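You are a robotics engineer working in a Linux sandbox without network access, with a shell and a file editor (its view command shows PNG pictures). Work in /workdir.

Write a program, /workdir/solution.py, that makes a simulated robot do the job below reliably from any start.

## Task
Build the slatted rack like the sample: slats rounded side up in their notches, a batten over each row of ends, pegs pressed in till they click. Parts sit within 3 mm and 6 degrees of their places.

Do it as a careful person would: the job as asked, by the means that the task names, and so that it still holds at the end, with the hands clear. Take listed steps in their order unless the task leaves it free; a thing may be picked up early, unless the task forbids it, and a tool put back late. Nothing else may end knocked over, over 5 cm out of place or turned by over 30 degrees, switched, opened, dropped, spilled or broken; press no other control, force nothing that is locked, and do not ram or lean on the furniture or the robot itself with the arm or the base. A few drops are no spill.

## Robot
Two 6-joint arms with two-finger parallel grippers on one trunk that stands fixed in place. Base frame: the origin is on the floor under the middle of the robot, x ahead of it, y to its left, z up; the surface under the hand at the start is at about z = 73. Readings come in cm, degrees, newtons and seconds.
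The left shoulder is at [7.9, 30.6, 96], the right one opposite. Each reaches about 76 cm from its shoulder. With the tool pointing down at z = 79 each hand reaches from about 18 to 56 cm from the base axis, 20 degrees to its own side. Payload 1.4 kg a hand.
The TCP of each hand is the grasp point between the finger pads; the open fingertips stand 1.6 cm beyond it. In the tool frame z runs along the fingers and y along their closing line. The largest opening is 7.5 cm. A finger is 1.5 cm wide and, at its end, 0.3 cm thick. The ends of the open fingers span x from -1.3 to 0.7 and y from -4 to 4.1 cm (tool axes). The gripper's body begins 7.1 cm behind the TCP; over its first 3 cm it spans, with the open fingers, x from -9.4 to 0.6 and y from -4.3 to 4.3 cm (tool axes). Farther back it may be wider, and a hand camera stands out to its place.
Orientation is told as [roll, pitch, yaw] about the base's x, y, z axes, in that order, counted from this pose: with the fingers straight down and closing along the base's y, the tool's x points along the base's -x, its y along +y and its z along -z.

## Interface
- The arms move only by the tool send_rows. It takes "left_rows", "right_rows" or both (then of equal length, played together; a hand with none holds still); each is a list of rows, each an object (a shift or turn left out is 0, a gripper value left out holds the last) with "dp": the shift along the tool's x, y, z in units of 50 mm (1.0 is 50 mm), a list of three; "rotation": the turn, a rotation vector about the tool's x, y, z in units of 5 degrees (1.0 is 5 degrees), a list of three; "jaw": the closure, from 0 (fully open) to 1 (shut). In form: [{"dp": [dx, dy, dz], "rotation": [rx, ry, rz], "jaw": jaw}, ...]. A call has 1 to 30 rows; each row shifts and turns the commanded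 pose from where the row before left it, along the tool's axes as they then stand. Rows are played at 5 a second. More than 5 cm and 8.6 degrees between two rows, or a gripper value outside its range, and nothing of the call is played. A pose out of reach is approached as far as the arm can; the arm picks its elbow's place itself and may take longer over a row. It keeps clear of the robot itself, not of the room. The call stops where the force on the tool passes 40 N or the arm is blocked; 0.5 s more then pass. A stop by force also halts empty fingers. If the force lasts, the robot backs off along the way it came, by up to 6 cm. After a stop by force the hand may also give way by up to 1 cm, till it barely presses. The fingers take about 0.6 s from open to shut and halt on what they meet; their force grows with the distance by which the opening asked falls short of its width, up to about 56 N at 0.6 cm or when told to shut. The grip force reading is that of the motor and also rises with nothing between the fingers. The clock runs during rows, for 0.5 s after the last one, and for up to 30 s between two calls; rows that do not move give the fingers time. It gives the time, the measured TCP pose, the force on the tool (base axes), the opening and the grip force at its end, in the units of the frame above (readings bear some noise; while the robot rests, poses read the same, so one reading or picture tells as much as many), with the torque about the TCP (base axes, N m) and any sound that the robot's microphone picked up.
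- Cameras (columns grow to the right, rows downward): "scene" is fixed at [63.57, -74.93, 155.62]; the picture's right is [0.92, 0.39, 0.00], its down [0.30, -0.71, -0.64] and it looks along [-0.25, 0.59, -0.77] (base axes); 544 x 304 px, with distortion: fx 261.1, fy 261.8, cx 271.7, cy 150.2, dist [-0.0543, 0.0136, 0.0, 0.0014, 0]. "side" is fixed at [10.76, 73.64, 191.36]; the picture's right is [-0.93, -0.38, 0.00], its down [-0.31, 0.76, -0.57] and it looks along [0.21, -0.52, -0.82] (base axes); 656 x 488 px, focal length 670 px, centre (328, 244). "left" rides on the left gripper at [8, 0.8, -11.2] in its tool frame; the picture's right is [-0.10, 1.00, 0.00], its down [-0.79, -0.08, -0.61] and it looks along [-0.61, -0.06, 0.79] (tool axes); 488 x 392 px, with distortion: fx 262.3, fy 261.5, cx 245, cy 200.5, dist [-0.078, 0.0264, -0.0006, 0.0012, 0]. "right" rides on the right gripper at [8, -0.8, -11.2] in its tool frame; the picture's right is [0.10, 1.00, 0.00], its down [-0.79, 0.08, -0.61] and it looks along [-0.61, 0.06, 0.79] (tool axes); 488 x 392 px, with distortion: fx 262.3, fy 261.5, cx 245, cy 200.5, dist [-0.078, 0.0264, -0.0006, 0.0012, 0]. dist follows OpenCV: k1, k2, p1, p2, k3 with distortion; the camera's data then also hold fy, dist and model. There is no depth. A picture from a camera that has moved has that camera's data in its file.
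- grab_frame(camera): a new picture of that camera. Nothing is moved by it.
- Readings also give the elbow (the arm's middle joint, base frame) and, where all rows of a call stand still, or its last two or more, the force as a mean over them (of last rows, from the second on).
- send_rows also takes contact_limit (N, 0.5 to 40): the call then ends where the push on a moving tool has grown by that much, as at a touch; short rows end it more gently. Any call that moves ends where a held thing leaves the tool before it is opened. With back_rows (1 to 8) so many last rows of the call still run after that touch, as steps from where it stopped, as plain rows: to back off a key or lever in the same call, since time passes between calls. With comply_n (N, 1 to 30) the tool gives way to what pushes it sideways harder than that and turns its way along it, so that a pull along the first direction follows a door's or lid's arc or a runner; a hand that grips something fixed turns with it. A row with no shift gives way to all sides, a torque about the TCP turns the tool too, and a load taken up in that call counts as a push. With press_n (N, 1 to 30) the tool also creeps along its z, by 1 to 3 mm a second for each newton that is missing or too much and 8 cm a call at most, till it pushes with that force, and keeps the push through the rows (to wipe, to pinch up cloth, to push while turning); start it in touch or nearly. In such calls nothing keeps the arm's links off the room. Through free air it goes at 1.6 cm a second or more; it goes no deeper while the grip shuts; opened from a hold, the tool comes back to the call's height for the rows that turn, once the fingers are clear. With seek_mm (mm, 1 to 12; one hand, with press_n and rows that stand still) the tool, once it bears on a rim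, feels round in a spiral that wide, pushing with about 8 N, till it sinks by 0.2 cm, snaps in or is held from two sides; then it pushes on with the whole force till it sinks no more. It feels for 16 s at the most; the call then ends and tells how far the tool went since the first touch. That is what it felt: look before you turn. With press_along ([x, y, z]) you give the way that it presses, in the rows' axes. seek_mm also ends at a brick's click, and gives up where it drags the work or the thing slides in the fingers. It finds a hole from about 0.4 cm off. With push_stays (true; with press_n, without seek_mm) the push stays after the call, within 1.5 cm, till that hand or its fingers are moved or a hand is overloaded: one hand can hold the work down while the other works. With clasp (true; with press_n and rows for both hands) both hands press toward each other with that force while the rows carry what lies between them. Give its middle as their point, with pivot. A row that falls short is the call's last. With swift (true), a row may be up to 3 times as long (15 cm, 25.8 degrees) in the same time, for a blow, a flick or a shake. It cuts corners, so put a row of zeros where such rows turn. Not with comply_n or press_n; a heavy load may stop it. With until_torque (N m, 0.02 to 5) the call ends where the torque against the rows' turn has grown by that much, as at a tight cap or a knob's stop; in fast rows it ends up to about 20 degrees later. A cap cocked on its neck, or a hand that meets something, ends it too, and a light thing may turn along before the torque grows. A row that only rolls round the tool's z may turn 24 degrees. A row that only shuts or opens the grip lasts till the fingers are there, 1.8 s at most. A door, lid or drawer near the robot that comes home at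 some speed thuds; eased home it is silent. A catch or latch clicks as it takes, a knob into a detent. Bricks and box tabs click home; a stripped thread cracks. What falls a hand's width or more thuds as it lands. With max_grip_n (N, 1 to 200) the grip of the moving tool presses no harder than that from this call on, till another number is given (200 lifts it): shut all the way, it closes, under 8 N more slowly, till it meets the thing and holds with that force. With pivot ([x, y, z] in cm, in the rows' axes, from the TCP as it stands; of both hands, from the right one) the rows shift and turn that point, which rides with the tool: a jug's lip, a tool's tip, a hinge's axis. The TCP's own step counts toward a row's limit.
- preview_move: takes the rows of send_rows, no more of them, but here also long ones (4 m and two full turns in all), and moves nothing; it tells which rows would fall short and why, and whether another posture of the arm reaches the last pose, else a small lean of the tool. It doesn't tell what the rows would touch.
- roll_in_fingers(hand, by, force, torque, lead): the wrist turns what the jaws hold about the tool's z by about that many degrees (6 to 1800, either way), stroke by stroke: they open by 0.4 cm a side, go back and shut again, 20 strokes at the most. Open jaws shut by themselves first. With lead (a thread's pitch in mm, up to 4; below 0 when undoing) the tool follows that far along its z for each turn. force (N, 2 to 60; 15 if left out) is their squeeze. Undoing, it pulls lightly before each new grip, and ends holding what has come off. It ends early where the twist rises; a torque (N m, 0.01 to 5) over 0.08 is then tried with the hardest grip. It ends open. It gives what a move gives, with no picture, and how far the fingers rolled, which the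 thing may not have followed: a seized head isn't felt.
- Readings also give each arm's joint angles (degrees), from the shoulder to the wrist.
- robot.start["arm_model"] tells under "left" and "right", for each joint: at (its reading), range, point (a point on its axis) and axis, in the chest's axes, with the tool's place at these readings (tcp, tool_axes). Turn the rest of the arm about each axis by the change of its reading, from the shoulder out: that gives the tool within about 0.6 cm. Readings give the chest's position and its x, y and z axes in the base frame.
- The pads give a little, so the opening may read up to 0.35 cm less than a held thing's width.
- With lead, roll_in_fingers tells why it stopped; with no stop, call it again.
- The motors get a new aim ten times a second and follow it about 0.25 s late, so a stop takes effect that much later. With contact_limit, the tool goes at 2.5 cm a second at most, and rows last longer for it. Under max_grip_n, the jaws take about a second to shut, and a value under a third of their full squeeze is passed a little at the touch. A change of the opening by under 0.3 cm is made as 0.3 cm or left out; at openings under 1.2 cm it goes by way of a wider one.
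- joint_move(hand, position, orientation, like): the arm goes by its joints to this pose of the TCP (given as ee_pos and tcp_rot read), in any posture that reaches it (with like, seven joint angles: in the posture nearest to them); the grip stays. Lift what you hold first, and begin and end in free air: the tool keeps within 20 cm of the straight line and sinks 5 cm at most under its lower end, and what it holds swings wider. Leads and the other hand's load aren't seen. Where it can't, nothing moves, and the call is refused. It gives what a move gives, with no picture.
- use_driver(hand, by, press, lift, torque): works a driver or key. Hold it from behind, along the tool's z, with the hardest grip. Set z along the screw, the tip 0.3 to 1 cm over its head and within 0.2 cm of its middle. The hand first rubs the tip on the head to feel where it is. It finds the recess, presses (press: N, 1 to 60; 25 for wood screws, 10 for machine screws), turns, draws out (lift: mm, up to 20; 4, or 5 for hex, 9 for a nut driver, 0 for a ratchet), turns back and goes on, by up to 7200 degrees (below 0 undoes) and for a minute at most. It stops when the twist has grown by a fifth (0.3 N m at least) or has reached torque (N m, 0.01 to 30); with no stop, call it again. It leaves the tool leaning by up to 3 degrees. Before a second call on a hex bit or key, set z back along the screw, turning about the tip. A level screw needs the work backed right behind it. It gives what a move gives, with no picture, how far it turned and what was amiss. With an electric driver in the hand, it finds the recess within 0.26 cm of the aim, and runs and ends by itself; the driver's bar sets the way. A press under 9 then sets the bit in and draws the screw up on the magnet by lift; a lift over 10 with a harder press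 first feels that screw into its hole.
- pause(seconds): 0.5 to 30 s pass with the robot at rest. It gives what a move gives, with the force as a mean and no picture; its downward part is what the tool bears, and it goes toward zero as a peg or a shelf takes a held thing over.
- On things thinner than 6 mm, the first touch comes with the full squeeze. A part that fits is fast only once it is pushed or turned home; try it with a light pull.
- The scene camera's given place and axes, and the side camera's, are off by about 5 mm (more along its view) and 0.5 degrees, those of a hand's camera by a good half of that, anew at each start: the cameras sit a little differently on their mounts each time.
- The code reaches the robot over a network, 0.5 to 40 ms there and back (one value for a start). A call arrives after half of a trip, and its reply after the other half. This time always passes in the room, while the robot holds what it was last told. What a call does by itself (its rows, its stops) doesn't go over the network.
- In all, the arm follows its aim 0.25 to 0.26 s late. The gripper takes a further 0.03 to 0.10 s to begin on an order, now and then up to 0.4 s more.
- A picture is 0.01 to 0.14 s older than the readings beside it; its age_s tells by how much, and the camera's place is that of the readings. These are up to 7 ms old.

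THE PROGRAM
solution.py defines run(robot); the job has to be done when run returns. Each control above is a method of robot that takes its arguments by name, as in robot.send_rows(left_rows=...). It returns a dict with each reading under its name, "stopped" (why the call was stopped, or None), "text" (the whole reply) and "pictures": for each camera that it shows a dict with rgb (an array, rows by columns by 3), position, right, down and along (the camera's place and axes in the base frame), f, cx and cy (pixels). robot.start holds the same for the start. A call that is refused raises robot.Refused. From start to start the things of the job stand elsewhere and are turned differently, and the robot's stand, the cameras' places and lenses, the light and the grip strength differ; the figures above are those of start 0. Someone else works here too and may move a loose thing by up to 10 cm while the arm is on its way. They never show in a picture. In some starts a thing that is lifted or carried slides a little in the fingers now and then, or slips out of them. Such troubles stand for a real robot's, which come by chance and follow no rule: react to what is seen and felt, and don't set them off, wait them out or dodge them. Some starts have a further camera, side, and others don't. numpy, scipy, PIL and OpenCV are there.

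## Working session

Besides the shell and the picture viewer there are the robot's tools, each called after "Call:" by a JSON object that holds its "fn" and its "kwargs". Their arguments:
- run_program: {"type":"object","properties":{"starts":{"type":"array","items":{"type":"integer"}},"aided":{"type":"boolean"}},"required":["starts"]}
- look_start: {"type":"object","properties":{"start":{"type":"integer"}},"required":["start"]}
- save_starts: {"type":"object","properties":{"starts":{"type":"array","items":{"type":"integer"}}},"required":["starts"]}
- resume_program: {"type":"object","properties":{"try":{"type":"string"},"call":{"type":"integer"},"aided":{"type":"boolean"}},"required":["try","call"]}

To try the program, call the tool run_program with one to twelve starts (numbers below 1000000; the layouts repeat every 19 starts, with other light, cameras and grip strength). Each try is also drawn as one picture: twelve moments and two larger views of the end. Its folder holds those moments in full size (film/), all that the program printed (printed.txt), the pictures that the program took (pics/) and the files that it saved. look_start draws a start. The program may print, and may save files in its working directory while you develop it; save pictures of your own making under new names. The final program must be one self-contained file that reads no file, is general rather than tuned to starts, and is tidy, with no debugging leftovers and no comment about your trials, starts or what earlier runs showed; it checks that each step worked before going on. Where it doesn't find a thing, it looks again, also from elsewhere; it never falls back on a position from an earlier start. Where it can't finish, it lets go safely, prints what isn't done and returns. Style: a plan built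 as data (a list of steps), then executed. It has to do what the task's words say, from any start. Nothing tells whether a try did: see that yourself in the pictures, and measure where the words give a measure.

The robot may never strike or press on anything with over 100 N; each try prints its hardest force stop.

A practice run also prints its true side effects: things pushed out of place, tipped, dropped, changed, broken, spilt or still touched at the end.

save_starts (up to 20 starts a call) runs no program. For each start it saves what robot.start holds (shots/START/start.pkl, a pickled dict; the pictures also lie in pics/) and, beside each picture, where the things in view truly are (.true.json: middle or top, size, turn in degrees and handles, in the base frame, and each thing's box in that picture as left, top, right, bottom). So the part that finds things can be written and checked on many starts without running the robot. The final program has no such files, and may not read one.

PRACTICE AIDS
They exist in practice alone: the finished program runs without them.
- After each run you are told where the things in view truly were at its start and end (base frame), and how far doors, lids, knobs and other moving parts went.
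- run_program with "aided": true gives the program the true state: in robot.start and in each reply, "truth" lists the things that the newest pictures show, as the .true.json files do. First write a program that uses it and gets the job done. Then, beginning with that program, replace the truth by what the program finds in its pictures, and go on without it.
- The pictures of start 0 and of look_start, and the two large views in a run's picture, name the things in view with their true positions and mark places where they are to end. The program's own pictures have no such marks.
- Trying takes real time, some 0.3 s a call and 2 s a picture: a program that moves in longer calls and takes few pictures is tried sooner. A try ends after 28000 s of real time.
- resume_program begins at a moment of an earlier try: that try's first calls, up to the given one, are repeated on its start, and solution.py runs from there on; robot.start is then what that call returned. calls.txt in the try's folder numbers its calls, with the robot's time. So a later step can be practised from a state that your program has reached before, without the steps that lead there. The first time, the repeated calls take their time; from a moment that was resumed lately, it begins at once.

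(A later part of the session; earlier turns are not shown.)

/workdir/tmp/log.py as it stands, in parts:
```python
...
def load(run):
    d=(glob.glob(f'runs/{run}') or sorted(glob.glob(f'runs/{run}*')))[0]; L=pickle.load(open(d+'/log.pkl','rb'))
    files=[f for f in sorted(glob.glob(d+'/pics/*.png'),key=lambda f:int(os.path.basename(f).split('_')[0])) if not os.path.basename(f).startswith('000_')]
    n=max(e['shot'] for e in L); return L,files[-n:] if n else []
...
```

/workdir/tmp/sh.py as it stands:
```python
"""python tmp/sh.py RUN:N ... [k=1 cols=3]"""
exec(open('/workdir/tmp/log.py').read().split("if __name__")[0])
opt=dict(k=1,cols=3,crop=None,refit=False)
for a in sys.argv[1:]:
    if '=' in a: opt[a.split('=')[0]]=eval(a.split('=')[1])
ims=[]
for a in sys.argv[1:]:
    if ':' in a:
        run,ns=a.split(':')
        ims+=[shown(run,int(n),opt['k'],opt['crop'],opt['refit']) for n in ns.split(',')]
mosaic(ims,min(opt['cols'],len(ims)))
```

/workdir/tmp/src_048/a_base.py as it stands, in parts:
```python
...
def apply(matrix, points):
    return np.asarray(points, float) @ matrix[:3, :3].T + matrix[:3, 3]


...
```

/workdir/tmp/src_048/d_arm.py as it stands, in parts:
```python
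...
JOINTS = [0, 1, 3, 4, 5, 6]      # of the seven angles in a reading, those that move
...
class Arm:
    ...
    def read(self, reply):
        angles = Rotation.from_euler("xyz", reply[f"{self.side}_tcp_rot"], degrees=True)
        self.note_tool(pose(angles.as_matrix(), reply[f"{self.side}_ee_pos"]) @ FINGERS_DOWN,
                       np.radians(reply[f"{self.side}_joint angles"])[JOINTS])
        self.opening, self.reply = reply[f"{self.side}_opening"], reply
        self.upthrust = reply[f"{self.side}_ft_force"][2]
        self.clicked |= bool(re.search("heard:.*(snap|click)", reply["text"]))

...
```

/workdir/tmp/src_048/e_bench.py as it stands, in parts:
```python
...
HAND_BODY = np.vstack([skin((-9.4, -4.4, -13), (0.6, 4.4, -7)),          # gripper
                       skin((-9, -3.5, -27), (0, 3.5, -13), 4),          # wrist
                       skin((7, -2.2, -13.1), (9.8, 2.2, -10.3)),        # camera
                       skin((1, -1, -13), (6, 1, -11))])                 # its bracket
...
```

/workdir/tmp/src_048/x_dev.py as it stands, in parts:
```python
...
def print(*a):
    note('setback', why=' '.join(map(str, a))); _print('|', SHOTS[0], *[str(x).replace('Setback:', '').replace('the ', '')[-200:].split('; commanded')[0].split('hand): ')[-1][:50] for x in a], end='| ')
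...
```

View /workdir/tmp/a.png

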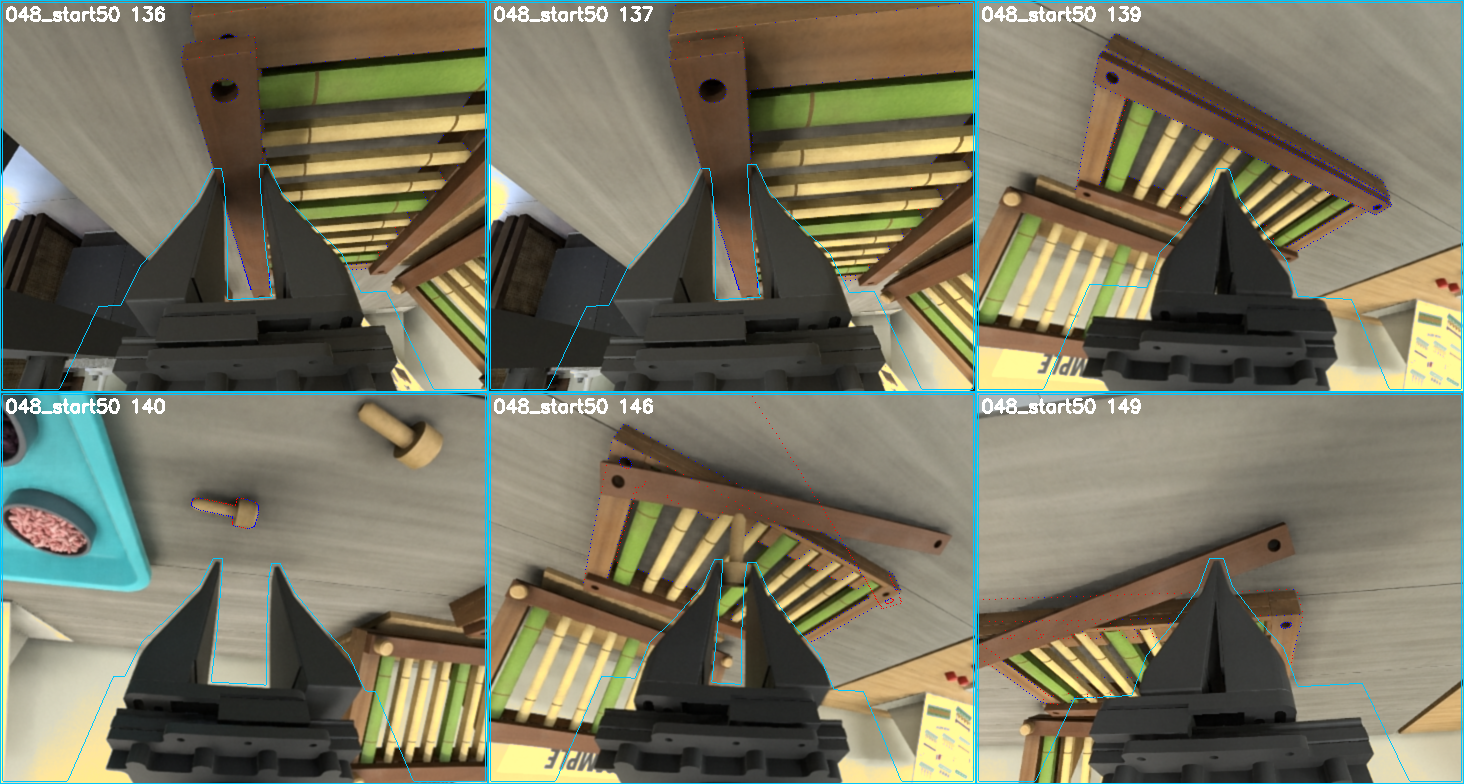

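```bash
cd /workdir && python tmp/log.py 048_start50 list 142 145 2>/dev/null | cut -c1-210; python tmp/sh.py 048_start50:141,142,143,144,145,122 k=1 cols=3
```

```text
142 fit peg 0.57 d[ 0.07  0.01 -0.07 -0.01  0.   -0.48] at [ 56.5  -42.85  73.25]
142 send right 9 t840.0 [ 56.7  -41.98  74.76] o3.1 F[-1.9, 0.3, 2.1] ["right joints allow a turn about the tool's z of: [10.0, -30.0]"]
142 reach right miss[0.13 0.01 0.25] want[ 0.13  4.08 -3.55 -0.12 -0.19  0.71] lack[ 0.07  0.42 -0.24  0.15  0.01  0.34] 
142 send right 2 t840.9 [ 56.66 -41.99  74.78] o3.1 F[-1.4, 0.4, 2.8] ["right joints allow a turn about the tool's z of: [10.0, -30.0]"]
142 reach right miss[0.09 0.   0.27] want[ 0.07  0.42 -0.24  0.15  0.01  0.34] lack[ 0.03  0.12  0.37 -0.39 -0.07  0.09] 
142 send right 2 t841.8 [ 56.65 -41.98  74.74] o3.1 F[0.3, 1.4, 4.2] ["right joints allow a turn about the tool's z of: [10.0, -30.0]"]
142 reach right miss[0.08 0.01 0.23] want[ 0.03  0.12  0.37 -0.39 -0.07  0.09] lack[ 0.09  0.25  0.07 -0.17  0.03  0.17] 
142 send right 2 t842.8 [ 56.64 -41.99  74.75] o3.1 F[1.0, 2.2, 5.6] ["right joints allow a turn about the tool's z of: [10.0, -30.0]"]
142 reach right miss[0.07 0.   0.24] want[ 0.09  0.25  0.07 -0.17  0.03  0.17] lack[ 0.03  0.49 -0.46  0.24 -0.07  0.11] 
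142 send right 6 t844.5 [ 56.71 -41.99  74.68] o3.1 F[-5.0, 0.6, 8.3] ["right joints allow a turn about the tool's z of: [10.0, -30.0]"]
142 reach right miss[ 0.14 -0.    1.38] want[ 0.03  2.44 -1.68 -0.49 -0.07  0.11] lack[ 0.07  1.73 -0.36 -1.25 -0.07  0.13] touch
142 fit peg 0.60 d[-0.09 -0.    0.68  0.    1.37  0.04] at [ 56.51 -42.76  73.93]
142 fit peg 0.56 d[ -0.23   0.01   0.65   0.02 -11.1    0.16] at [ 56.51 -42.76  73.93]
142 rest top=-3.95 aside=[(np.float64(1.4), np.float64(0.6)), (np.float64(1.4), np.float64(0.56))] at=[56.5, -42.85, 73.25]
142 send right 3 t846.0 [ 56.86 -41.99  74.69] o1.65 F[-3.7, 0.3, 9.2] ["right joints allow a turn about the tool's z of: [10.0, -30.0]"]
142 send right 11 t848.8 [ 56.45 -42.    77.82] o1.65 F[3.3, 0.6, -1.1] ["right joints allow a turn about the tool's z of: [10.0, -30.0]"]
142 reach right miss[-0.12 -0.   -0.69] want[ 0.07 -6.48  4.45  2.13 -0.06 -0.04] lack[ 0.09 -1.17  0.72 -0.14 -0.03 -0.12] 
143 fit peg 0.61 d[-0.04 -0.03 -0.    0.   -0.01 -0.  ] at [ 56.36 -42.81  76.77]
143 send right 30 t855.8 [ 54.02 -24.55  80.5 ] o1.65 F[4.6, 0.1, -1.1] ["right joints allow a turn about the tool's z of: [180.0, -60.0]"]
143 send right 11 t858.6 [ 47.85 -16.77  83.61] o1.65 F[1.0, -0.8, -0.7] ["right joints allow a turn about the tool's z of: [170.0, -70.0]"]
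143 reach right miss[-0.09 -0.03 -0.22] want[  4.87 -53.19  80.25 -69.55 -77.5   40.83] lack[-0.14 -0.3   0.12 -0.28 -0.12 -0.18] 
144 fit frame 0.72 d[-0.02  0.08 -0.04 -0.22 -0.04 -0.02] at [56.76  0.75 72.94]
144 fit peg 0.77 d[ 0.03  0.02  0.   -0.   -0.04  0.01] at [ 48.31 -15.86  82.71]
144 steer miss=[[-0.12, -0.15, 1.58]]
144 send right 12 t862.0 [ 47.63 -16.63  81.45] o1.65 F[-0.3, -1.0, 0.0] ["right joints allow a turn about the tool's z of: [170.0, -70.0]"]
144 reach right miss[-0.28 -0.02 -0.53] want[ 0.25  2.37  1.13 -4.05  0.28 -0.03] lack[-0.14 -0.56 -0.44  0.44  0.02 -0.1 ] 
144 send right 8 t864.1 [ 47.95 -16.63  82.08] o1.65 F[-0.4, -0.3, -1.7] ["right joints allow a turn about the tool's z of: [170.0, -70.0]"]
144 reach right miss[ 0.05 -0.01  0.1 ] want[-0.14 -0.56 -0.44  0.44  0.02 -0.1 ] lack[ 0.08  0.14 -0.03  0.07 -0.01  0.06] 
145 fit frame 0.85 d[ 0.05 -0.07  0.04  0.04  0.01 -0.  ] at [56.81  0.68 72.98]
145 fit peg 0.87 d[ 0.    0.01 -0.   -0.   -0.1   0.01] at [ 48.45 -15.72  81.18]
145 steer miss=[[0.01, 0.05, 0.02]]
145 send right 6 t866.3 [ 47.87 -16.71  81.68] o1.65 F[-1.2, 0.8, 1.0] ["right joints allow a turn about the tool's z of: [170.0, -70.0]"]
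145 reach right miss[-0.08 -0.03 -0.33] want[ 0.01  0.13 -0.28  0.43 -0.16 -0.07] lack[ 0.13 -0.52  0.15 -0.2  -0.02  0.17] touch
145 send right 3 t867.4 [ 47.89 -16.69  81.92] o1.65 F[0.6, -0.6, -0.3] ["right joints allow a turn about the tool's z of: [170.0, -70.0]"]
145 reach right miss[-0.05 -0.   -0.09] want[ 0.13 -0.52  0.15 -0.2  -0.02  0.17] lack[ 0.02 -0.11  0.01 -0.09 -0.04 -0.08] 
145 send right 9 t869.8 [ 48.42 -16.56  81.39] o1.65 F[-0.4, -0.3, 2.6] ["right joints allow a turn about the tool's z of: [170.0, -70.0]"]
145 reach right miss[0.48 0.13 0.43] want[ 0.02  1.56  0.51 -2.26 -0.04 -0.08] lack[0.05 0.15 0.29 0.8  0.29 0.23] touch
145 dip at=[0.58, 0.15, 0.0] error=[0.0, 0.0]
145 send right 2 t870.7 [ 48.41 -16.59  81.35] o1.65 F[-0.3, -1.3, 6.8] ["right joints allow a turn about the tool's z of: [170.0, -70.0]"]
145 tip force=3 at=[-0.66, -0.06, -0.04]
145 send right 23 t875.8 [ 48.44 -16.53  83.88] o1.65 F[0.1, 0.4, -1.3] ["right joints allow a turn about the tool's z of: [170.0, -70.0]"]
145 reach right miss[0.01 0.06 0.02] want[ 0.06 -3.82 -1.39  5.18 -0.    0.  ] lack[ 0.08 -0.06  0.05  0.07  0.22 -0.05] touch
145 send right 23 t881.1 [44.97 -7.48 87.58] o1.65 F[-1.9, -1.4, -0.7] ["right joints allow a turn about the tool's z of: [120.0, -120.0]"]
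145 reach right miss[ 0.05 -0.01 -0.42] want[ 23.23  11.69 -41.94  53.25  40.18  44.91] lack[ 0.04 -0.68  0.2   0.07  0.37  0.14] 
```

View /workdir/tmp/a.png

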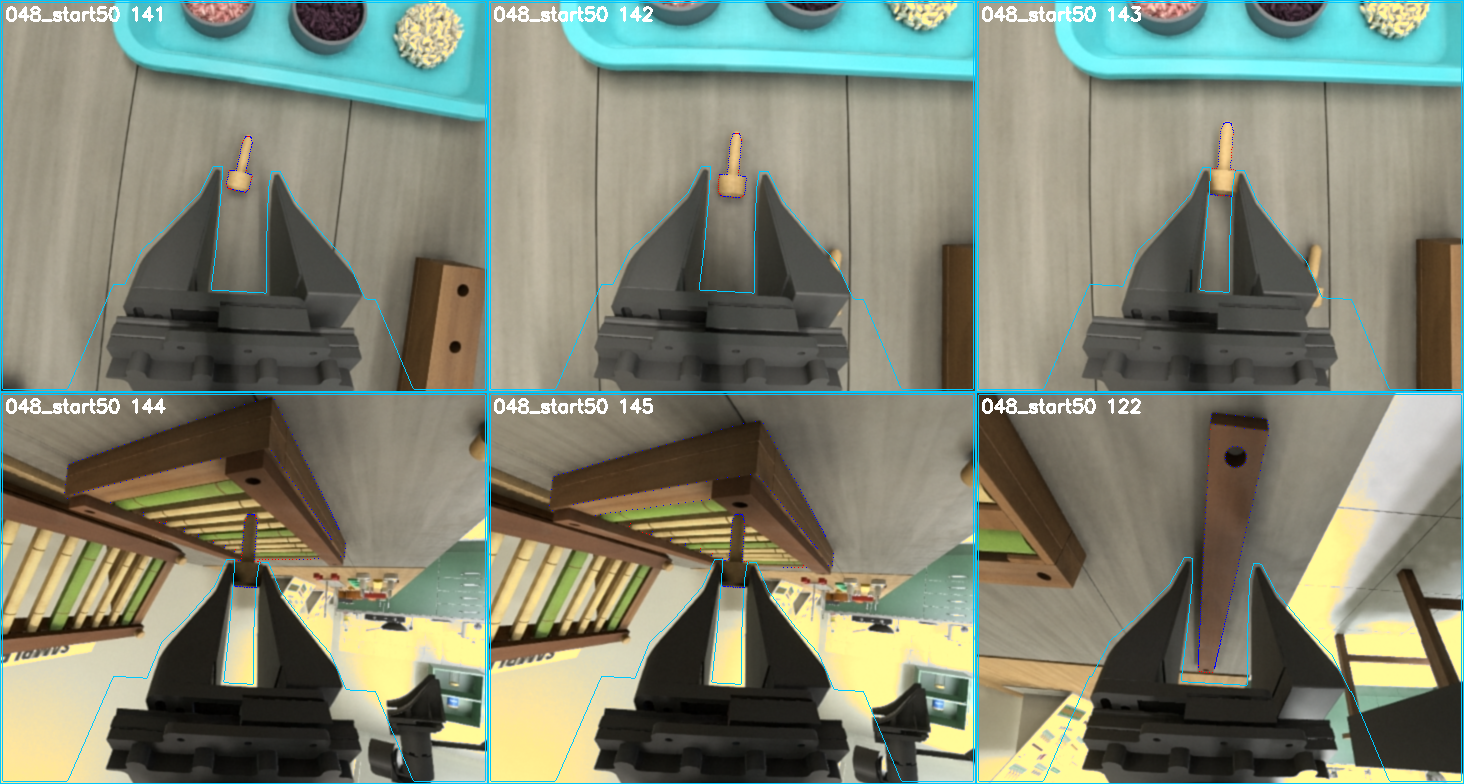

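```bash
cd /workdir && python tmp/log.py 048_start59 list 100 131 place setback fetch relay push batten steer stray dip tip rest 2>/dev/null | cut -c1-200; python tmp/log.py 048_start59 list 102 103 fit | cut -c1-150;  python tmp/log.py 048_start59 list 119 120 fit send reach | cut -c1-180; python tmp/sh.py 048_start59:102,103,117,118,119,120 k=1 cols=3
```

```text
101 batten miss=[[0.02, -0.07, 0.01], [-0.32, -0.08, 0.0]]
101 place name=lay_batten near batten
101 fetch side=right cost=0.8 least=0.8 along=-10.5 yaw=0 lean=20 at=[34.81, 14.97, 73.46] lane=0
103 setback why=Setback: the batten is not where it was
113 place name=lay_batten near batten
113 fetch side=left cost=0.8 least=0.8 along=10.5 yaw=180 lean=20 at=[34.62, 14.78, 73.42] lane=0
117 steer miss=[[-2.24, 0.63, 0.74], [-1.23, 0.59, 1.96]]
118 steer miss=[[-2.59, 0.2, -0.13], [-2.36, 0.2, 0.06]]
119 steer miss=[[-2.18, 0.34, -0.53], [-2.6, 0.34, -0.04]]
120 setback why=Setback: the near batten is not where it was
130 place name=lay_batten near batten
130 setback why=Setback: no part can be brought to its place
102 fit batten 0.87 d[ 0.15  0.27  0.19 -0.11 -0.84  0.55] at [34.55 15.14 73.65]
103 fit batten 0.33 d[-0.05  0.01 -0.04 -0.06  0.37 -0.  ] at [34.54 15.09 73.61]
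119 fit frame 0.32 d[0.3  0.4  0.37 0.63 0.31 0.36] at [49.74  1.24 73.91]
119 fit frame 0.63 d[-0.16 -0.02  0.1  -0.08  0.3  -1.11] at [50.29  0.82 73.64]
119 fit batten 0.65 d[ 0.01 -0.    0.05  0.01  0.09 -0.03] at [39.31  1.2  76.91]
119 send left 14 t689.0 [40.47 12.39 78.73] o2.33 F[-5.2, 1.2, 1.8] ["left joints allow a turn about the tool's z of: [50.0, -180.0]"]
119 reach left miss[-1.22  0.58 -0.07] want[-0.85  2.11 -3.84 -0.5   0.17 -1.84] lack[ 0.21  0.17 -0.36 -2.78  0.17  0.19] 
119 send left 10 t691.5 [40.47 12.33 78.73] o2.33 F[-5.4, 2.3, 0.4] ["left joints allow a turn about the tool's z of: [60.0, -180.0]"]
119 reach left miss[-1.22  0.52 -0.07] want[ 0.21  0.17 -0.36 -2.78  0.17  0.19] lack[-0.17  0.03 -0.08 -3.03 -0.   -0.02] 
119 send left 9 t693.9 [40.49 12.37 78.83] o2.33 F[-5.2, 0.5, -0.5] ["left joints allow a turn about the tool's z of: [50.0, -180.0]"]
119 reach left miss[-1.19  0.56  0.03] want[-0.17  0.03 -0.08 -3.03 -0.   -0.02] lack[ 0.07  0.02  0.19 -3.46 -0.03  0.06] 
119 send left 13 t697.0 [40.48 12.34 78.73] o2.33 F[-3.2, 1.0, 1.0] ["left joints allow a turn about the tool's z of: [60.0, -180.0]"]
119 reach left miss[-1.21  0.53 -0.07] want[ 0.07  0.02  0.19 -3.46 -0.03  0.06] lack[-0.01 -0.05  0.03 -3.14  0.04 -0.04] 
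119 send left 12 t700.0 [40.48 12.39 78.31] o2.33 F[-3.3, 1.2, 2.6] ["left joints allow a turn about the tool's z of: [50.0, -180.0]"]
119 reach left miss[-1.21  0.58  0.11] want[-0.    0.69  0.4  -4.25  0.04 -0.03] lack[ 0.    0.24  0.03 -3.4  -0.09 -0.04] touch
119 send left 3 t701.7 [42.04 11.94 78.41] o3.72 F[-1.6, 0.7, 0.2] ["left joints allow a turn about the tool's z of: [50.0, -180.0]"]
119 send left 9 t704.1 [42.76 12.13 83.2 ] o3.72 F[0.8, 0.0, -1.3] ["left joints allow a turn about the tool's z of: [60.0, -180.0]"]
119 reach left miss[0.75 0.17 0.31] want[ 0.11 -5.   -3.54  8.58  0.    0.  ] lack[ 0.57  0.41 -0.01  1.37 -0.56 -0.76] touch
119 send left 15 t707.7 [42.13  4.01 89.92] o3.72 F[-2.1, 2.3, -1.4] ["left joints allow a turn about the tool's z of: [140.0, -90.0]"]
119 reach left miss[0.86 0.14 0.44] want[ 11.81  11.36 -33.75  25.74  19.74  78.59] lack[ 0.32  0.82 -0.32  1.56 -1.23 -0.98] 
120 fit frame 0.55 d[ 0.91 -0.27  0.12  0.07  0.39 -0.79] at [51.2   0.55 73.6 ]
120 fit batten 0.31 d[-0.47  0.61 -0.    0.    0.   -0.09] at [42.01  0.23 76.66]
120 fit batten 0.31 d[-0.47  0.61 -0.    0.    0.   -0.09] at [42.01  0.23 76.66]
120 fit batten 0.26 d[ 1.24 -0.02 -0.    0.01 -0.   -1.85] at [41.59  1.92 76.67]
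120 fit batten 0.30 d[-0.4   1.63 -0.   -0.   -0.   -3.59] at [42.01  0.23 76.66]
120 fit batten 0.20 d[-0.57  1.48 -0.    0.    0.    0.11] at [42.1   0.19 76.66]
120 fit batten 0.31 d[-0.48 -0.42 -0.    0.    0.    3.4 ] at [42.01  0.23 76.66]
120 fit batten 0.21 d[ 1.2   0.7  -0.   -0.   -0.01  1.27] at [39.81  1.72 76.68]
120 fit batten 0.13 d[-0.35  0.96  0.    0.    0.    1.52] at [43.7   0.33 76.66]
120 fit batten 0.19 d[-0.12  0.83  0.   -0.   -0.   -3.16] at [43.77  0.53 76.65]
120 fit batten 0.13 d[-0.52  0.49 -0.    0.    0.   -0.17] at [40.08  0.4  76.68]
120 fit batten 0.17 d[ 1.22 -0.29 -0.   -0.   -0.01 -1.84] at [39.73  1.72 76.68]
120 fit batten 0.14 d[-0.3   0.35 -0.    0.   -0.    1.16] at [45.3   0.56 76.64]
120 fit batten 0.21 d[ 0.49  0.91 -0.   -0.01 -0.01 -3.13] at [44.8   1.03 76.64]
120 fit batten 0.15 d[-0.51 -0.4  -0.    0.    0.    2.92] at [39.94  0.43 76.68]
120 fit batten 0.12 d[ 1.23 -0.27 -0.   -0.   -0.01 -1.67] at [38.65  1.53 76.69]
120 fit batten 0.16 d[-0.23  0.6  -0.   -0.   -0.    0.42] at [46.04  0.75 76.64]
120 fit batten 0.17 d[ 0.46  0.9  -0.    0.   -0.01 -3.37] at [45.81  0.82 76.64]
120 fit batten 0.08 d[-0.55  0.   -0.   -0.    0.    1.16] at [38.54  0.71 76.69]
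120 fit batten 0.11 d[ 1.2  -0.55 -0.    0.   -0.01 -3.71] at [37.89  1.32 76.69]
120 fit batten 0.12 d[-0.36  0.17  0.    0.    0.01  3.35] at [47.48  0.97 76.63]
120 fit batten 0.15 d[ 0.97  0.13 -0.   -0.   -0.01 -2.31] at [47.7   0.82 76.63]
120 fit batten 0.09 d[-0.57 -0.27 -0.    0.    0.    1.79] at [37.8   0.9  76.69]
120 fit batten 0.08 d[ 1.15 -0.89 -0.    0.   -0.01 -4.61] at [37.19  1.09 76.7 ]
120 fit batten 0.16 d[-0.27 -0.1  -0.    0.    0.    2.23] at [48.67  1.46 76.62]
120 fit batten 0.11 d[ 0.89  0.22 -0.    0.   -0.01 -2.13] at [48.58  0.42 76.62]
120 fit batten 0.07 d[-0.57 -0.51 -0.    0.    0.    2.46] at [37.05  1.16 76.7 ]
120 send left 18 t715.2 [29.48 36.53 99.46] o3.72 F[0.5, -0.2, 0.1] ["left joints allow a turn about the tool's z of: [110.0, -130.0]"]
120 reach left miss[0.51 0.54 0.47] want[-49.09 -46.58  40.98   7.7   -5.2  -29.98] lack[ 0.57  0.17  0.95  0.65 -0.91 -0.74] 
120 send right 2 t716.9 [ 29.02 -36.06  98.8 ] o0.0 F[-1.5, 0.9, 0.0] ["right joints allow a turn about the tool's z of: [140.0, -110.0]"]
120 reach right miss[ 0.05 -0.07 -0.19] want[-0.05  0.24 -0.36  0.64  0.19  0.06] lack[ 0.15 -0.15 -0.3   0.43 -0.22 -0.31] 
120 send left 2 t718.6 [29.25 36.21 99.12] o3.72 F[0.0, 0.9, 1.2] ["left joints allow a turn about the tool's z of: [110.0, -130.0]"]
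120 reach left miss[0.28 0.22 0.13] want[ 0.61  0.16  0.96  0.65 -0.93 -0.8 ] lack[-0.06 -0.45  0.72  0.05 -0.54 -0.44] 
120 send right 3 t720.6 [ 27.42 -42.07  95.09] o0.0 F[0.2, 0.4, 1.1] ["right joints allow a turn about the tool's z of: [140.0, -100.0]"]
120 reach right miss[ 0.44 -0.09  0.09] want[-13.55   5.49   3.92  -4.4    0.79  -4.12] lack[-0.13 -0.57  0.84  0.08  0.05 -0.06] 
```

View /workdir/tmp/a.png

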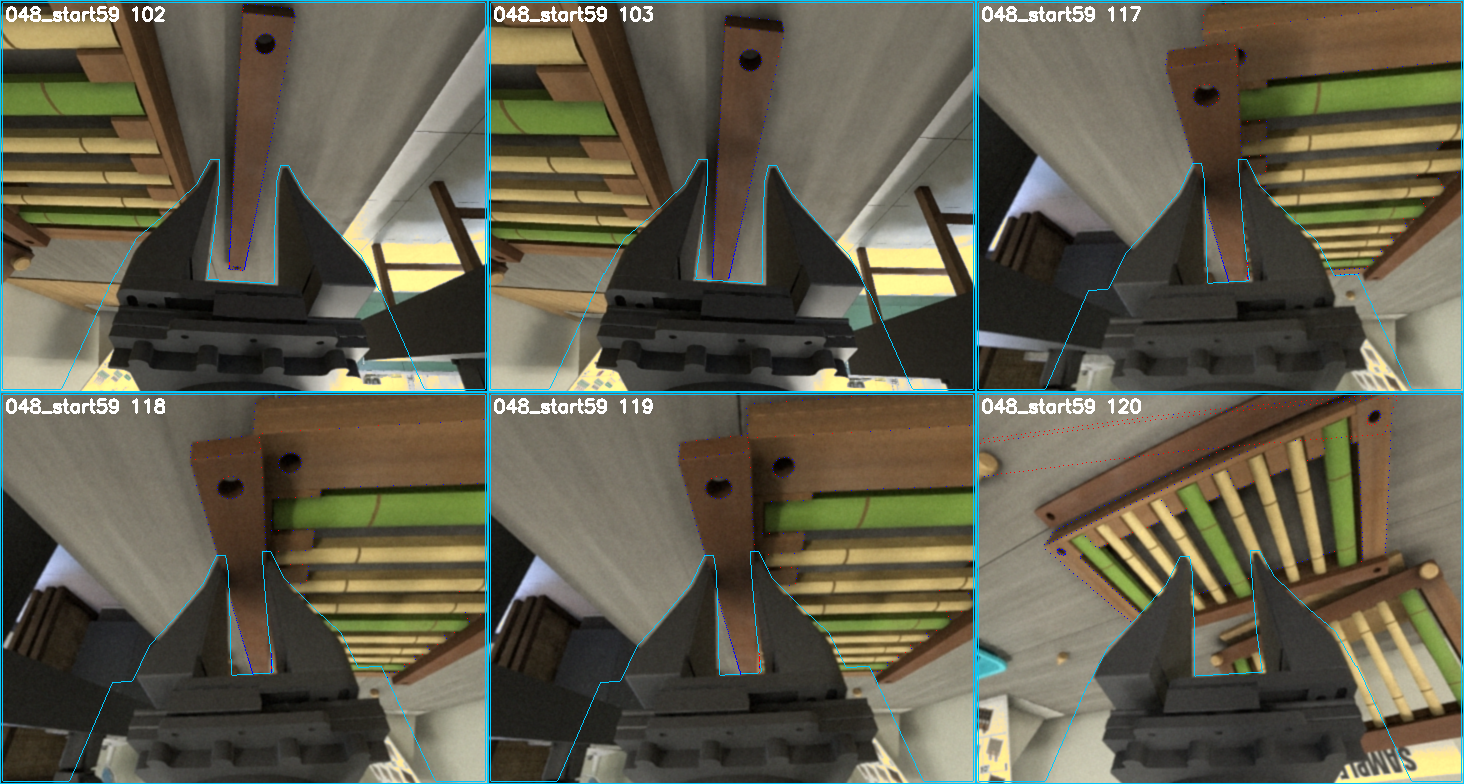

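```bash
cd /workdir && python tmp/log.py 048_start59 list 114 118 fit send reach | sed 's/\["left joints.*//' | cut -c1-180; python - <<'EOF'
exec(open('/workdir/tmp/log.py').read().split("if __name__")[0])
L,_=load('048_start59')
for e in L:
    if e['tag']=='stock': print(e['shot'],e['table'],e['things'][0][1][:3,3],np.degrees(e['errors'][1][:6]))
EOF
```

```text
114 fit batten 0.88 d[-0.24  0.04 -0.22 -0.04  0.62 -0.19] at [34.56 14.55 73.19]
114 send left 3 t649.0 [35.19 25.52 77.39] o3.69 F[0.6, 0.5, 0.4] 
114 reach left miss[-0.08 -0.    0.  ] want[ 0.36  4.18  1.31 -5.71 -0.12  0.21] lack[-0.27  0.09 -0.11  0.   -0.24 -0.29] 
115 fit batten 0.93 d[ 0.03 -0.04  0.01 -0.05 -0.3  -0.01] at [34.6  14.58 73.21]
115 send left 7 t651.0 [35.28 25.59 75.41] o3.69 F[0.1, -0.4, 1.5] 
115 reach left miss[-0.03  0.03 -0.15] want[-0.26  3.53  0.61 -4.19 -0.13 -0.36] lack[ 0.07 -0.46  0.27 -0.18 -0.18 -0.05] 
115 send left 2 t652.0 [35.35 25.53 75.09] o3.69 F[0.8, 0.3, 2.6] 
115 reach left miss[ 0.04 -0.02  0.04] want[ 0.07  0.48  0.46 -1.3  -0.18 -0.05] lack[ 0.26 -0.09  0.26 -0.32  0.31  0.02] touch
115 send left 3 t653.3 [35.31 25.55 75.09] o2.33 F[0.9, 0.5, 3.9] 
115 send left 8 t655.5 [35.2  25.67 79.42] o2.33 F[-0.4, -0.8, -1.4] 
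115 reach left miss[-0.11  0.11 -0.13] want[ 0.36 -7.8  -2.46 10.07  0.43  0.3 ] lack[ 0.24 -0.23 -0.07 -0.07  0.04  0.18] 
116 fit batten 1.00 d[ 0.11 -0.05  0.04  0.07 -0.05  0.39] at [34.47 14.81 77.53]
116 send left 14 t659.0 [39.18 11.93 80.52] o2.33 F[-0.3, 1.3, -0.2] 
116 reach left miss[-1.18  0.45 -0.45] want[ 20.84  11.7  -22.41   1.57   2.02  26.14] lack[-0.42 -0.3  -0.54 -2.14 -0.15  1.11] 
117 fit frame 0.64 d[ 0.12 -0.13  0.13 -0.29  0.21  0.26] at [49.19  0.54 73.61]
117 fit batten 0.71 d[-0.08 -0.02  0.08  0.02 -0.5  -0.08] at [38.86  1.02 78.5 ]
117 send left 13 t662.4 [38.44 11.61 78.65] o2.33 F[-3.3, 0.7, 1.5] 
117 reach left miss[-1.98  0.18 -0.14] want[-0.69  2.44  1.02 -6.7  -0.8   1.33] lack[-0.14  0.05 -0.46 -3.74  1.87  0.46] 
117 send left 13 t665.5 [38.41 11.66 78.67] o2.33 F[-5.7, 1.2, 0.9] 
117 reach left miss[-2.01  0.23 -0.12] want[-0.14  0.05 -0.46 -3.74  1.87  0.46] lack[-0.09 -0.22  0.04 -4.39  1.78 -0.2 ] 
117 send left 14 t668.9 [38.47 11.69 78.75] o2.33 F[-2.5, -1.7, -0.7] 
117 reach left miss[-1.94  0.26 -0.05] want[-0.09 -0.22  0.04 -4.39  1.78 -0.2 ] lack[-0.07  0.07 -0.22 -4.13  1.71  0.29] 
117 send left 17 t672.8 [38.48 11.75 78.66] o2.33 F[-5.1, 0.3, 2.1] 
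117 reach left miss[-1.93  0.32 -0.14] want[-0.07  0.07 -0.22 -4.13  1.71  0.29] lack[-0.   -0.21  0.02 -4.32  1.62 -0.04] 
118 fit frame 0.74 d[ 0.26  0.29 -0.07  0.28 -0.25  0.1 ] at [49.45  0.83 73.54]
118 fit batten 0.91 d[ 0.02  0.    0.02 -0.01 -0.13 -0.07] at [38.37  0.85 77.  ]
118 send left 17 t677.0 [39.34 12.03 78.65] o2.33 F[-3.7, 0.3, -0.1] 
118 reach left miss[-1.27  0.38 -0.05] want[-0.27  0.19 -0.2  -4.61  1.96 -0.26] lack[ 0.07 -0.02  0.04 -3.23  0.64  0.41] 
118 send left 11 t679.7 [39.36 12.04 78.68] o2.33 F[-1.2, -0.7, -0.1] 
118 reach left miss[-1.25  0.39 -0.01] want[ 0.07 -0.02  0.04 -3.23  0.64  0.41] lack[ 0.13  0.04  0.02 -3.21  0.71  0.35] 
118 send left 13 t682.9 [39.33 12.09 78.57] o2.33 F[-3.1, 0.1, 0.5] 
118 reach left miss[-1.28  0.43 -0.12] want[ 0.13  0.04  0.02 -3.21  0.71  0.35] lack[ 0.04  0.   -0.21 -2.91  0.58  0.35] 
118 send left 9 t685.2 [39.36 12.1  78.64] o2.33 F[-3.6, 0.6, -0.3] 
118 reach left miss[-1.26  0.44 -0.06] want[ 0.04  0.   -0.21 -2.91  0.58  0.35] lack[ 0.1  -0.04  0.05 -3.26  0.54  0.35] 
18 73.48737051346883 [49.28  0.8  73.49] [-0.92 -0.52  0.06  5.73 -0.82 -4.86]
113 73.48737051346883 [49.07  0.67 73.49] [-0.92 -0.52  0.06  5.73 -0.82 -4.86]
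130 73.48737051346883 [51.25  0.65 73.49] [-0.92 -0.52  0.06  5.73 -0.82 -4.86]
140 73.48737051346883 [51.04  0.79 73.49] [-0.92 -0.52  0.06  5.73 -0.82 -4.86]
150 73.48737051346883 [51.13  0.82 73.49] [-0.92 -0.52  0.06  5.73 -0.82 -4.86]
160 73.48737051346883 [51.12  0.79 73.49] [-0.92 -0.52  0.06  5.73 -0.82 -4.86]
170 73.48737051346883 [51.16  0.79 73.49] [-0.92 -0.52  0.06  5.73 -0.82 -4.86]
190 73.48737051346883 [51.38  0.97 73.49] [-0.92 -0.52  0.06  5.73 -0.82 -4.86]
200 73.48737051346883 [51.17  0.82 73.49] [-0.92 -0.52  0.06  5.73 -0.82 -4.86]
```

```bash
cd /workdir && python tmp/log.py 048_start55 list 150 260 place setback fetch relay push rest stray 2>/dev/null | cut -c1-220;  python tmp/log.py 048_start55 list 153 154 fit send reach | sed 's/\["right joints.*//' | cut -c1-180; python tmp/log.py 048_start55 list 241 242 fit send reach | sed 's/\["right joints.*//' | cut -c1-180| head -12
```

```text
150 rest top=6.33 aside=[(np.float64(0.0), 0.0), (np.float64(12.5), 0.0)] at=[19.18, -2.19, 74.55]
151 fetch side=left cost=0.0 least=0 along=-0.45 yaw=180 lean=-39 at=[23.76, 14.28, 74.35] lane=4.5
151 place name=lay_out_peg far right peg
151 relay side=right cost=23.04 direct=None yaw=270 lean=-10 skew=0 at=[20.87, -28.13, 73.62] to=[36.0, -18.0, 73.93] heading=90.0
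154 setback why=Setback: the right arm is held back
164 place name=lay_out_peg far right peg
164 relay side=right cost=13.63 direct=None yaw=270 lean=-10 skew=0 at=[21.48, -28.08, 73.91] to=[36.0, -18.0, 73.93] heading=90.0
167 setback why=Setback: the right arm is held back
187 place name=lay_out_peg far right peg
187 relay side=right cost=9.21 direct=None yaw=0 lean=-10 skew=0 at=[21.19, -28.3, 74.06] to=[44.0, -18.0, 73.93] heading=90.0
190 setback why=Setback: the right arm fell short
210 place name=draw_rack_near rack
210 push side=right cost=0.4 yaw=0 lean=8 point=[-7.2, 0.0, 1.95] way=[-1.0, 0.0, -0.0] length=6.5
212 place name=set_peg far right peg
213 relay side=left cost=5.73 direct=16.05 yaw=0 lean=-10 skew=0 at=[22.9, 14.09, 73.5] to=[24.0, 14.0, 73.93] heading=-90.0
216 rest top=7.25 aside=[(np.float64(0.0), 0.0), (np.float64(12.5), 0.0)] at=[23.13, 14.13, 73.94]
217 fetch side=left cost=4.73 least=0.66 along=-0.45 yaw=180 lean=-39 at=[23.88, 14.15, 74.36] lane=0
220 rest top=7.18 aside=[(np.float64(7.7), np.float64(0.72)), (np.float64(8.1), np.float64(0.76))] at=[23.91, 13.8, 73.85]
224 place name=set_peg far left peg
225 relay side=right cost=21.99 direct=None yaw=0 lean=-30 skew=0 at=[20.84, -28.13, 73.59] to=[36.0, -14.0, 73.93] heading=-90.0
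228 setback why=Setback: the right arm is held back
238 place name=set_peg far left peg
239 relay side=right cost=11.88 direct=None yaw=270 lean=-10 skew=0 at=[21.29, -27.93, 73.9] to=[24.0, 10.0, 73.93] heading=90.0
242 setback why=Setback: the right arm is held back
252 place name=set_peg far left peg
253 relay side=right cost=17.67 direct=None yaw=270 lean=-10 skew=0 at=[21.3, -28.0, 73.93] to=[24.0, 10.0, 73.93] heading=90.0
256 setback why=Setback: the right arm is held back
153 fit peg 0.82 d[-0.14  0.39  0.17 -0.05  4.54 -0.71] at [ 20.51 -27.92  73.79]
153 send right 2 t936.2 [ 21.48 -27.    77.09] o5.47 F[0.7, -0.4, 0.6] 
153 reach right miss[-0.09  0.01  0.01] want[ 0.13  4.03  2.29 -6.56 -0.43  0.76] lack[-0.35  0.26 -0.24  0.04 -0.21 -0.15] 
154 fit peg 0.89 d[ 0.08  0.01 -0.01  0.02 -5.62  2.24] at [ 20.57 -27.86  73.77]
154 send right 8 t938.5 [ 21.8  -26.98  76.57] o5.43 F[-2.3, -5.8, 21.6] 
154 send right 12 t944.4 [ 29.06 -36.08  98.92] o5.47 F[-0.4, 0.8, -2.3] 
154 reach right miss[ 0.07 -0.08 -0.08] want[ -6.13  -6.33 -38.45  29.1    5.75 -53.96] lack[ 0.41 -0.4   0.18 -0.02  0.21  0.16] 
154 send left 2 t946.0 [28.97 35.98 98.92] o3.08 F[0.0, 1.2, 0.1] ["left joints allow a turn about the tool's z of: [100.0, -150.0]"]
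154 reach left miss[-0.03 -0.02 -0.08] want[ 0.31  0.43  0.32 -0.28  0.16  0.51] lack[-0.25 -0.13 -0.08  0.   -0.37 -0.6 ] 
154 send right 3 t948.4 [ 26.83 -42.01  94.71] o0.0 F[0.9, -0.4, 1.4] 
154 reach right miss[-0.16 -0.02 -0.28] want[-13.37   5.31   4.35  -4.84   1.12  -3.73] lack[ 0.33  0.05 -0.72  0.49 -0.01  0.15] 
241 fit peg 0.61 d[-0.6   0.46 -0.27  0.03 -1.19  1.28] at [ 20.53 -27.95  73.63]
241 fit peg 0.14 d[  0.07   1.03   0.03   0.45  -7.01 -20.06] at [ 21.62 -26.33  73.92]
241 fit peg 0.66 d[ 0.6   0.47 -0.25  0.02 -2.26  1.93] at [ 20.53 -27.95  73.65]
241 send right 3 t1442.8 [ 21.39 -26.96  76.97] o5.55 F[0.4, -1.1, 0.7] 
241 reach right miss[-0.16  0.03 -0.11] want[ 0.45  4.38  2.67 -6.95 -0.12 -1.82] lack[-0.21  0.04 -0.49  0.53 -0.01  0.07] 
242 fit peg 0.73 d[ 0.09 -0.02  0.   -0.   -0.91  0.87] at [ 20.62 -27.9   73.65]
242 send right 8 t1445.0 [ 21.69 -26.92  76.51] o5.49 F[-2.3, -7.1, 21.3] 
242 send right 11 t1450.7 [ 28.94 -36.    98.86] o5.55 F[0.5, 0.1, -0.2] 
242 reach right miss[-0.05 -0.   -0.13] want[ -7.04  -6.37 -37.81  28.23   4.98 -53.51] lack[ 0.18  0.25 -0.53  0.43 -0.03 -0.08] 
242 send left 2 t1452.5 [28.94 35.98 98.95] o0.0 F[0.5, 0.3, -0.5] ["left joints allow a turn about the tool's z of: [100.0, -150.0]"]
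242 reach left miss[-0.05 -0.02 -0.05] want[ 0.1   0.   -0.03 -0.28 -0.03 -0.25] lack[ 0.1   0.01 -0.12 -0.02  0.08  0.04] 
242 send right 3 t1454.4 [ 26.85 -42.15  94.98] o0.0 F[-0.2, 0.9, 0.1] 
```

```bash
cd /workdir && for a in "60 130" "60 143" "57 165" "54 252" "54 265" "54 228" "54 279" "56 79"; do set -- $a; echo "== $1 $2"; python tmp/log.py 048_start$1 list $(($2-4)) $2 fetch relay stray push 2>/dev/null | tail -1 | cut -c1-170; python tmp/log.py 048_start$1 list $2 $2 send setback | sed 's/\["\(right\|left\) joints.*//' | grep -B3 setback | cut -c1-150; done
```

```text
== 60 130
128 relay side=right cost=16.84 direct=None yaw=270 lean=38 skew=0 at=[27.53, -33.2, 73.93] to=[32.0, 18.0, 74.02] heading=-150.0
130 send right 3 t819.0 [ 29.37 -32.25  77.79] o5.5 F[-2.3, 2.0, 6.4] 
130 setback why=Setback: the right arm is held back
== 60 143
140 relay side=right cost=16.84 direct=None yaw=90 lean=-10 skew=0 at=[27.71, -33.32, 74.13] to=[32.0, 18.0, 74.02] heading=-120.0
143 send right 10 t885.6 [ 30.42 -33.44  77.35] o5.46 F[-8.4, 3.3, 23.5] 
143 setback why=Setback: the right arm is held back
== 57 165
165 send right 11 t932.9 [ 42.75 -22.78  83.86] o1.62 F[-1.7, 0.4, 6.0] 
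165 send right 11 t935.6 [ 42.88 -22.68  83.78] o1.62 F[-1.9, 1.0, 7.9] 
165 setback why=Setback: the right arm is held back
== 54 252
249 relay side=right cost=20.9 direct=None yaw=0 lean=-30 skew=0 at=[24.76, -36.44, 73.65] to=[32.0, 22.0, 73.9] heading=180.0
252 send right 7 t1508.8 [ 24.48 -36.38  76.49] o3.01 F[-1.4, 1.1, 10.0] 
252 setback why=Setback: the right arm is held back
== 54 265
262 relay side=right cost=22.65 direct=None yaw=270 lean=-10 skew=0 at=[24.44, -36.22, 73.61] to=[28.0, 22.0, 73.9] heading=-90.0
265 send right 7 t1566.9 [ 25.32 -35.21  76.58] o5.5 F[-2.2, -1.9, 15.0] 
265 setback why=Setback: the right arm is held back
== 54 228
224 relay side=right cost=1.58 direct=None yaw=0 lean=-10 skew=0 at=[23.59, -15.2, 73.69] to=[32.0, 2.0, 73.9] heading=60.0
228 setback why=Setback: the right arm does not reach
== 54 279
275 relay side=right cost=22.56 direct=None yaw=0 lean=-10 skew=0 at=[24.34, -36.24, 73.67] to=[28.0, 22.0, 73.9] heading=180.0
279 send right 7 t1652.8 [28.5  22.07 75.72] o1.63 F[-1.6, -5.0, 2.4] 
279 send right 6 t1654.6 [28.59 22.13 75.66] o1.63 F[-1.2, -3.3, 2.5] 
279 send right 3 t1655.9 [28.61 22.05 75.63] o3.02 F[-2.1, -0.4, 5.0] 
279 setback why=Setback: the right arm does not reach
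== 56 79
77 fetch side=left cost=14.64 least=1.46 along=5 yaw=180 lean=42 at=[47.87, -26.12, 73.2] lane=0
79 send left 3 t388.4 [ 42.78 -23.52  75.37] o3.28 F[-2.6, 4.3, 1.3] 
79 send left 2 t389.5 [ 42.9  -23.57  75.21] o3.28 F[-2.1, 2.9, 1.3] 
79 send left 3 t390.8 [ 42.93 -23.6   75.22] o1.86 F[-1.9, 2.7, 0.6] 
79 setback why=Setback: the left arm does not reach
```

```bash
cd /workdir && cat > tmp/h1.py <<'EOF'
exec(open('/workdir/tmp/log.py').read().split("if __name__")[0])
np.set_printoptions(precision=1,suppress=True,linewidth=200)
for run,shots in (('55',(154,167,190,228,242,256,270,284,308,322,346)),('60',(130,143)),('54',(228,252,265,279)),('56',(79,)),('57',(165,))):
    L,_=load('048_start'+run); st=L[0]['start']
    if run=='55': print(np.array(st['arm_model']['right']['range'])[JOINTS].T)
    err=[e for e in L if e['tag']=='stock'][0]['errors']
    print(run,'errors',np.degrees(err[0][:6]),np.degrees(err[1][:6]))
    for i,e in enumerate(L):
        if e['tag']=='setback' and e['shot'] in shots:
            s=[x for x in L[:i] if x['tag']=='send'][-1]; T=s['tool']
            body=apply(T,HAND_BODY); 
            print(e['shot'],e['why'][13:],'q',np.degrees(s['q']),'aim-q',np.degrees(s['aim']-s['q']) if s['aim'] is not None else None,'at',T[:3,3],'z',T[:3,2].round(2).tolist(),'x',T[:3,0].round(2).tolist(),'F',s['force'],[t[:150] for t in s['text'] if 'joints allow' not in t])
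EOF
python tmp/h1.py; ls runs/048_start55/film | head -20
```

```text
[[-148.  -88.    2.  -88.    2. -118.]
 [ 173.  118.  175.   88.  178.  118.]]
55 errors [ 0.3 -0.9  1.1  1.8  2.5  3.2] [ 0.6 -1.5  0.7  0.5  0.7  5.7]
154 right arm is held back q [ -7.9  17.  146.8  22.   79.9  37.4] aim-q [ 1.2  3.3  0.7 -4.7  0.3  0.8] at [ 21.8 -27.   76.6] z [-0.12, 0.15, -0.98] x [-0.65, 0.74, 0.19] F [-2.3, -5.8, 21.6] []
167 right arm is held back q [ -7.8  16.7 148.6  20.2  80.6  39.3] aim-q [ 0.7  2.7  0.6 -3.   0.4 -0.2] at [ 21.3 -27.   76.2] z [-0.11, 0.14, -0.98] x [-0.62, 0.76, 0.18] F [-3.5, -5.9, 16.7] []
190 right arm fell short q [ 17.7  21.3 147.   19.1  91.4 -25. ] aim-q None at [ 20.1 -28.3  75. ] z [-0.14, -0.12, -0.98] x [-0.75, -0.64, 0.18] F [-0.8, 0.2, 0.9] ["right hand out of reach, approached as far as the arm can: row 3 (row 3: the arm would meet the robot's body; short by 0.4 cm and 0.0 degrees)"]
228 right arm is held back q [ 21.5  37.6 128.1  42.9  96.5 -19.4] aim-q [-0.5  2.3  0.4 -4.   0.4 -0. ] at [ 20.3 -28.3  76.5] z [-0.41, -0.33, -0.85] x [-0.64, -0.56, 0.53] F [-1.3, -0.7, 14.3] []
242 right arm is held back q [ -6.8  17.3 146.6  22.3  80.6  37.4] aim-q [ 0.7  3.2  0.6 -5.   0.  -0.1] at [ 21.7 -26.9  76.5] z [-0.13, 0.14, -0.98] x [-0.66, 0.73, 0.19] F [-2.3, -7.1, 21.3] []
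256 right arm is held back q [ -7.1  17.  147.5  21.2  80.9  38.1] aim-q [ 0.9  3.5  0.9 -4.1  0.4 -0.4] at [ 21.5 -27.   76.3] z [-0.12, 0.13, -0.98] x [-0.65, 0.74, 0.18] F [-3.1, -7.4, 23.8] []
270 right arm fell short q [ 17.1  20.9 147.6  18.6  91.3 -24.9] aim-q None at [ 20.  -28.5  75. ] z [-0.13, -0.11, -0.98] x [-0.76, -0.62, 0.17] F [0.2, -0.7, 1.0] ["right hand out of reach, approached as far as the arm can: row 4 (row 4: the arm would meet the robot's body; short by 0.4 cm and 0.0 degrees)"]
284 right arm fell short q [ 17.3  21.2 147.1  18.5  91.2 -24.9] aim-q None at [ 20.3 -28.3  74.9] z [-0.13, -0.11, -0.99] x [-0.76, -0.63, 0.17] F [1.0, 0.0, 2.7] ["right hand out of reach, approached as far as the arm can: row 4 (row 4: the arm would meet the robot's body; short by 0.3 cm and 0.0 degrees)"]
308 right arm fell short q [ 17.1  21.2 147.   19.   91.3 -25.1] aim-q None at [ 20.2 -28.4  75. ] z [-0.13, -0.11, -0.98] x [-0.76, -0.63, 0.17] F [-0.1, 0.3, 0.4] ["right hand out of reach, approached as far as the arm can: row 5 (row 5: the arm would meet the robot's body; short by 0.4 cm and 0.0 degrees)"]
322 right arm is held back q [ 22.   37.1 128.6  41.9  97.  -19.4] aim-q [ 0.1  2.1 -0.2 -3.2 -0.  -0.3] at [ 20.5 -28.4  76.4] z [-0.39, -0.34, -0.86] x [-0.65, -0.56, 0.52] F [-1.3, -1.0, 9.6] []
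346 right arm fell short q [ 17.   21.3 146.9  19.2  91.4 -25. ] aim-q None at [ 20.2 -28.4  75. ] z [-0.14, -0.11, -0.98] x [-0.76, -0.63, 0.18] F [0.4, 0.2, 1.1] ["right hand out of reach, approached as far as the arm can: row 4 (row 4: the arm would meet the robot's body; short by 0.4 cm and 0.0 degrees)"]
346 _peg (far left peg), press_peg (far left peg) q [-14.3  -3.8 104.8  70.5  87.4 -19.1] aim-q [ 0.6 -0.8  0.7 -0.5  0.4  0.5] at [29.  36.1 99. ] z [0.14, -0.0, -0.99] x [-0.99, -0.0, -0.14] F [0.9, 0.7, 0.5] []
60 errors [-0.1 -1.7  0.6  0.1  0.7  2.1] [ 0.2 -1.1  0.6  0.2 -0.1  2.9]
130 right arm is held back q [ 12.2  11.8 149.3  12.5 128.2  78. ] aim-q [ 0.2  1.5  0.1 -1.1 -0.7  1.1] at [ 29.4 -32.2  77.8] z [0.22, -0.6, -0.77] x [-0.26, 0.73, -0.63] F [-2.3, 2.0, 6.4] []
143 right arm is held back q [  12.1   14.7  150.8    9.6  104.1 -105.1] aim-q [-0.4  3.5  0.9 -1.  -5.5 -0.7] at [ 30.4 -33.4  77.4] z [0.14, -0.23, -0.96] x [0.39, -0.88, 0.27] F [-8.4, 3.3, 23.5] []
54 errors [ 1.3 -1.2  0.4 -2.8  0.6  1.1] [-1.2 -0.5  0.   0.4  0.1 -0.2]
228 right arm does not reach q [ 43.2  25.7 123.7  43.5  92.1 -17.1] aim-q [ 0.3 -0.7 -0.5  0.4  0.1  0.2] at [ 23.5 -15.6  79.1] z [-0.09, -0.15, -0.98] x [-0.48, -0.86, 0.18] F [0.4, -0.4, -2.2] []
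252 right arm is held back q [ -0.4  40.4 121.6  48.5 105.5 -30.1] aim-q [-0.3  2.3  0.1 -4.  -0.3 -0.1] at [ 24.5 -36.4  76.5] z [-0.43, -0.29, -0.85] x [-0.71, -0.48, 0.52] F [-1.4, 1.1, 10.0] []
265 right arm is held back q [-28.1  25.9 133.4  34.   83.   28.7] aim-q [ 0.4  2.5  0.8 -4.3  0.6  1.3] at [ 25.3 -35.2  76.6] z [-0.11, 0.18, -0.98] x [-0.53, 0.82, 0.21] F [-2.2, -1.9, 15.0] []
279 right arm does not reach q [  74.    81.4   27.8   68.7  105.5 -106.4] aim-q [-0.4  1.3  0.1 -1.5 -0.7 -0.5] at [28.6 22.1 75.6] z [0.29, 0.0, -0.96] x [0.96, -0.0, 0.29] F [-2.1, -0.4, 5.0] []
56 errors [ 0.8 -1.3  0.4  0.6  2.1  3. ] [-0.7 -0.2 -0.2  1.8 -1.2  0.6]
79 left arm does not reach q [ 59.4  85.1  23.1  31.3 110.1  21.6] aim-q [-0.1  0.6  0.3 -0.4  0.2  0.2] at [ 42.9 -23.6  75.2] z [0.58, -0.34, -0.74] x [-0.64, 0.37, -0.67] F [-1.9, 2.7, 0.6] []
57 errors [-0.4 -1.2  0.2 -0.9 -0.8  2. ] [ 0.7 -1.6  1.  -1.4  1.9  2.5]
165 right arm is held back q [ -2.6  18.8 127.    8.2  45.6 -57.4] aim-q [-0.1  2.1  1.3 -0.4  4.2 -0.6] at [ 42.9 -22.7  83.8] z [0.36, 0.69, -0.63] x [-0.27, -0.57, -0.78] F [-1.9, 1.0, 7.9] []
00_0s.png
01_59s.png
02_117s.png
03_171s.png
04_277s.png
05_430s.png
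06_668s.png
07_877s.png
08_1100s.png
09_1292s.png
10_1594s.png
11_1949s.png
```

```bash
cd /workdir && python tmp/sh.py 048_start55:152,154,190 048_start60:130,143 048_start54:252 k=1 cols=3
```

```text
(no output)
```

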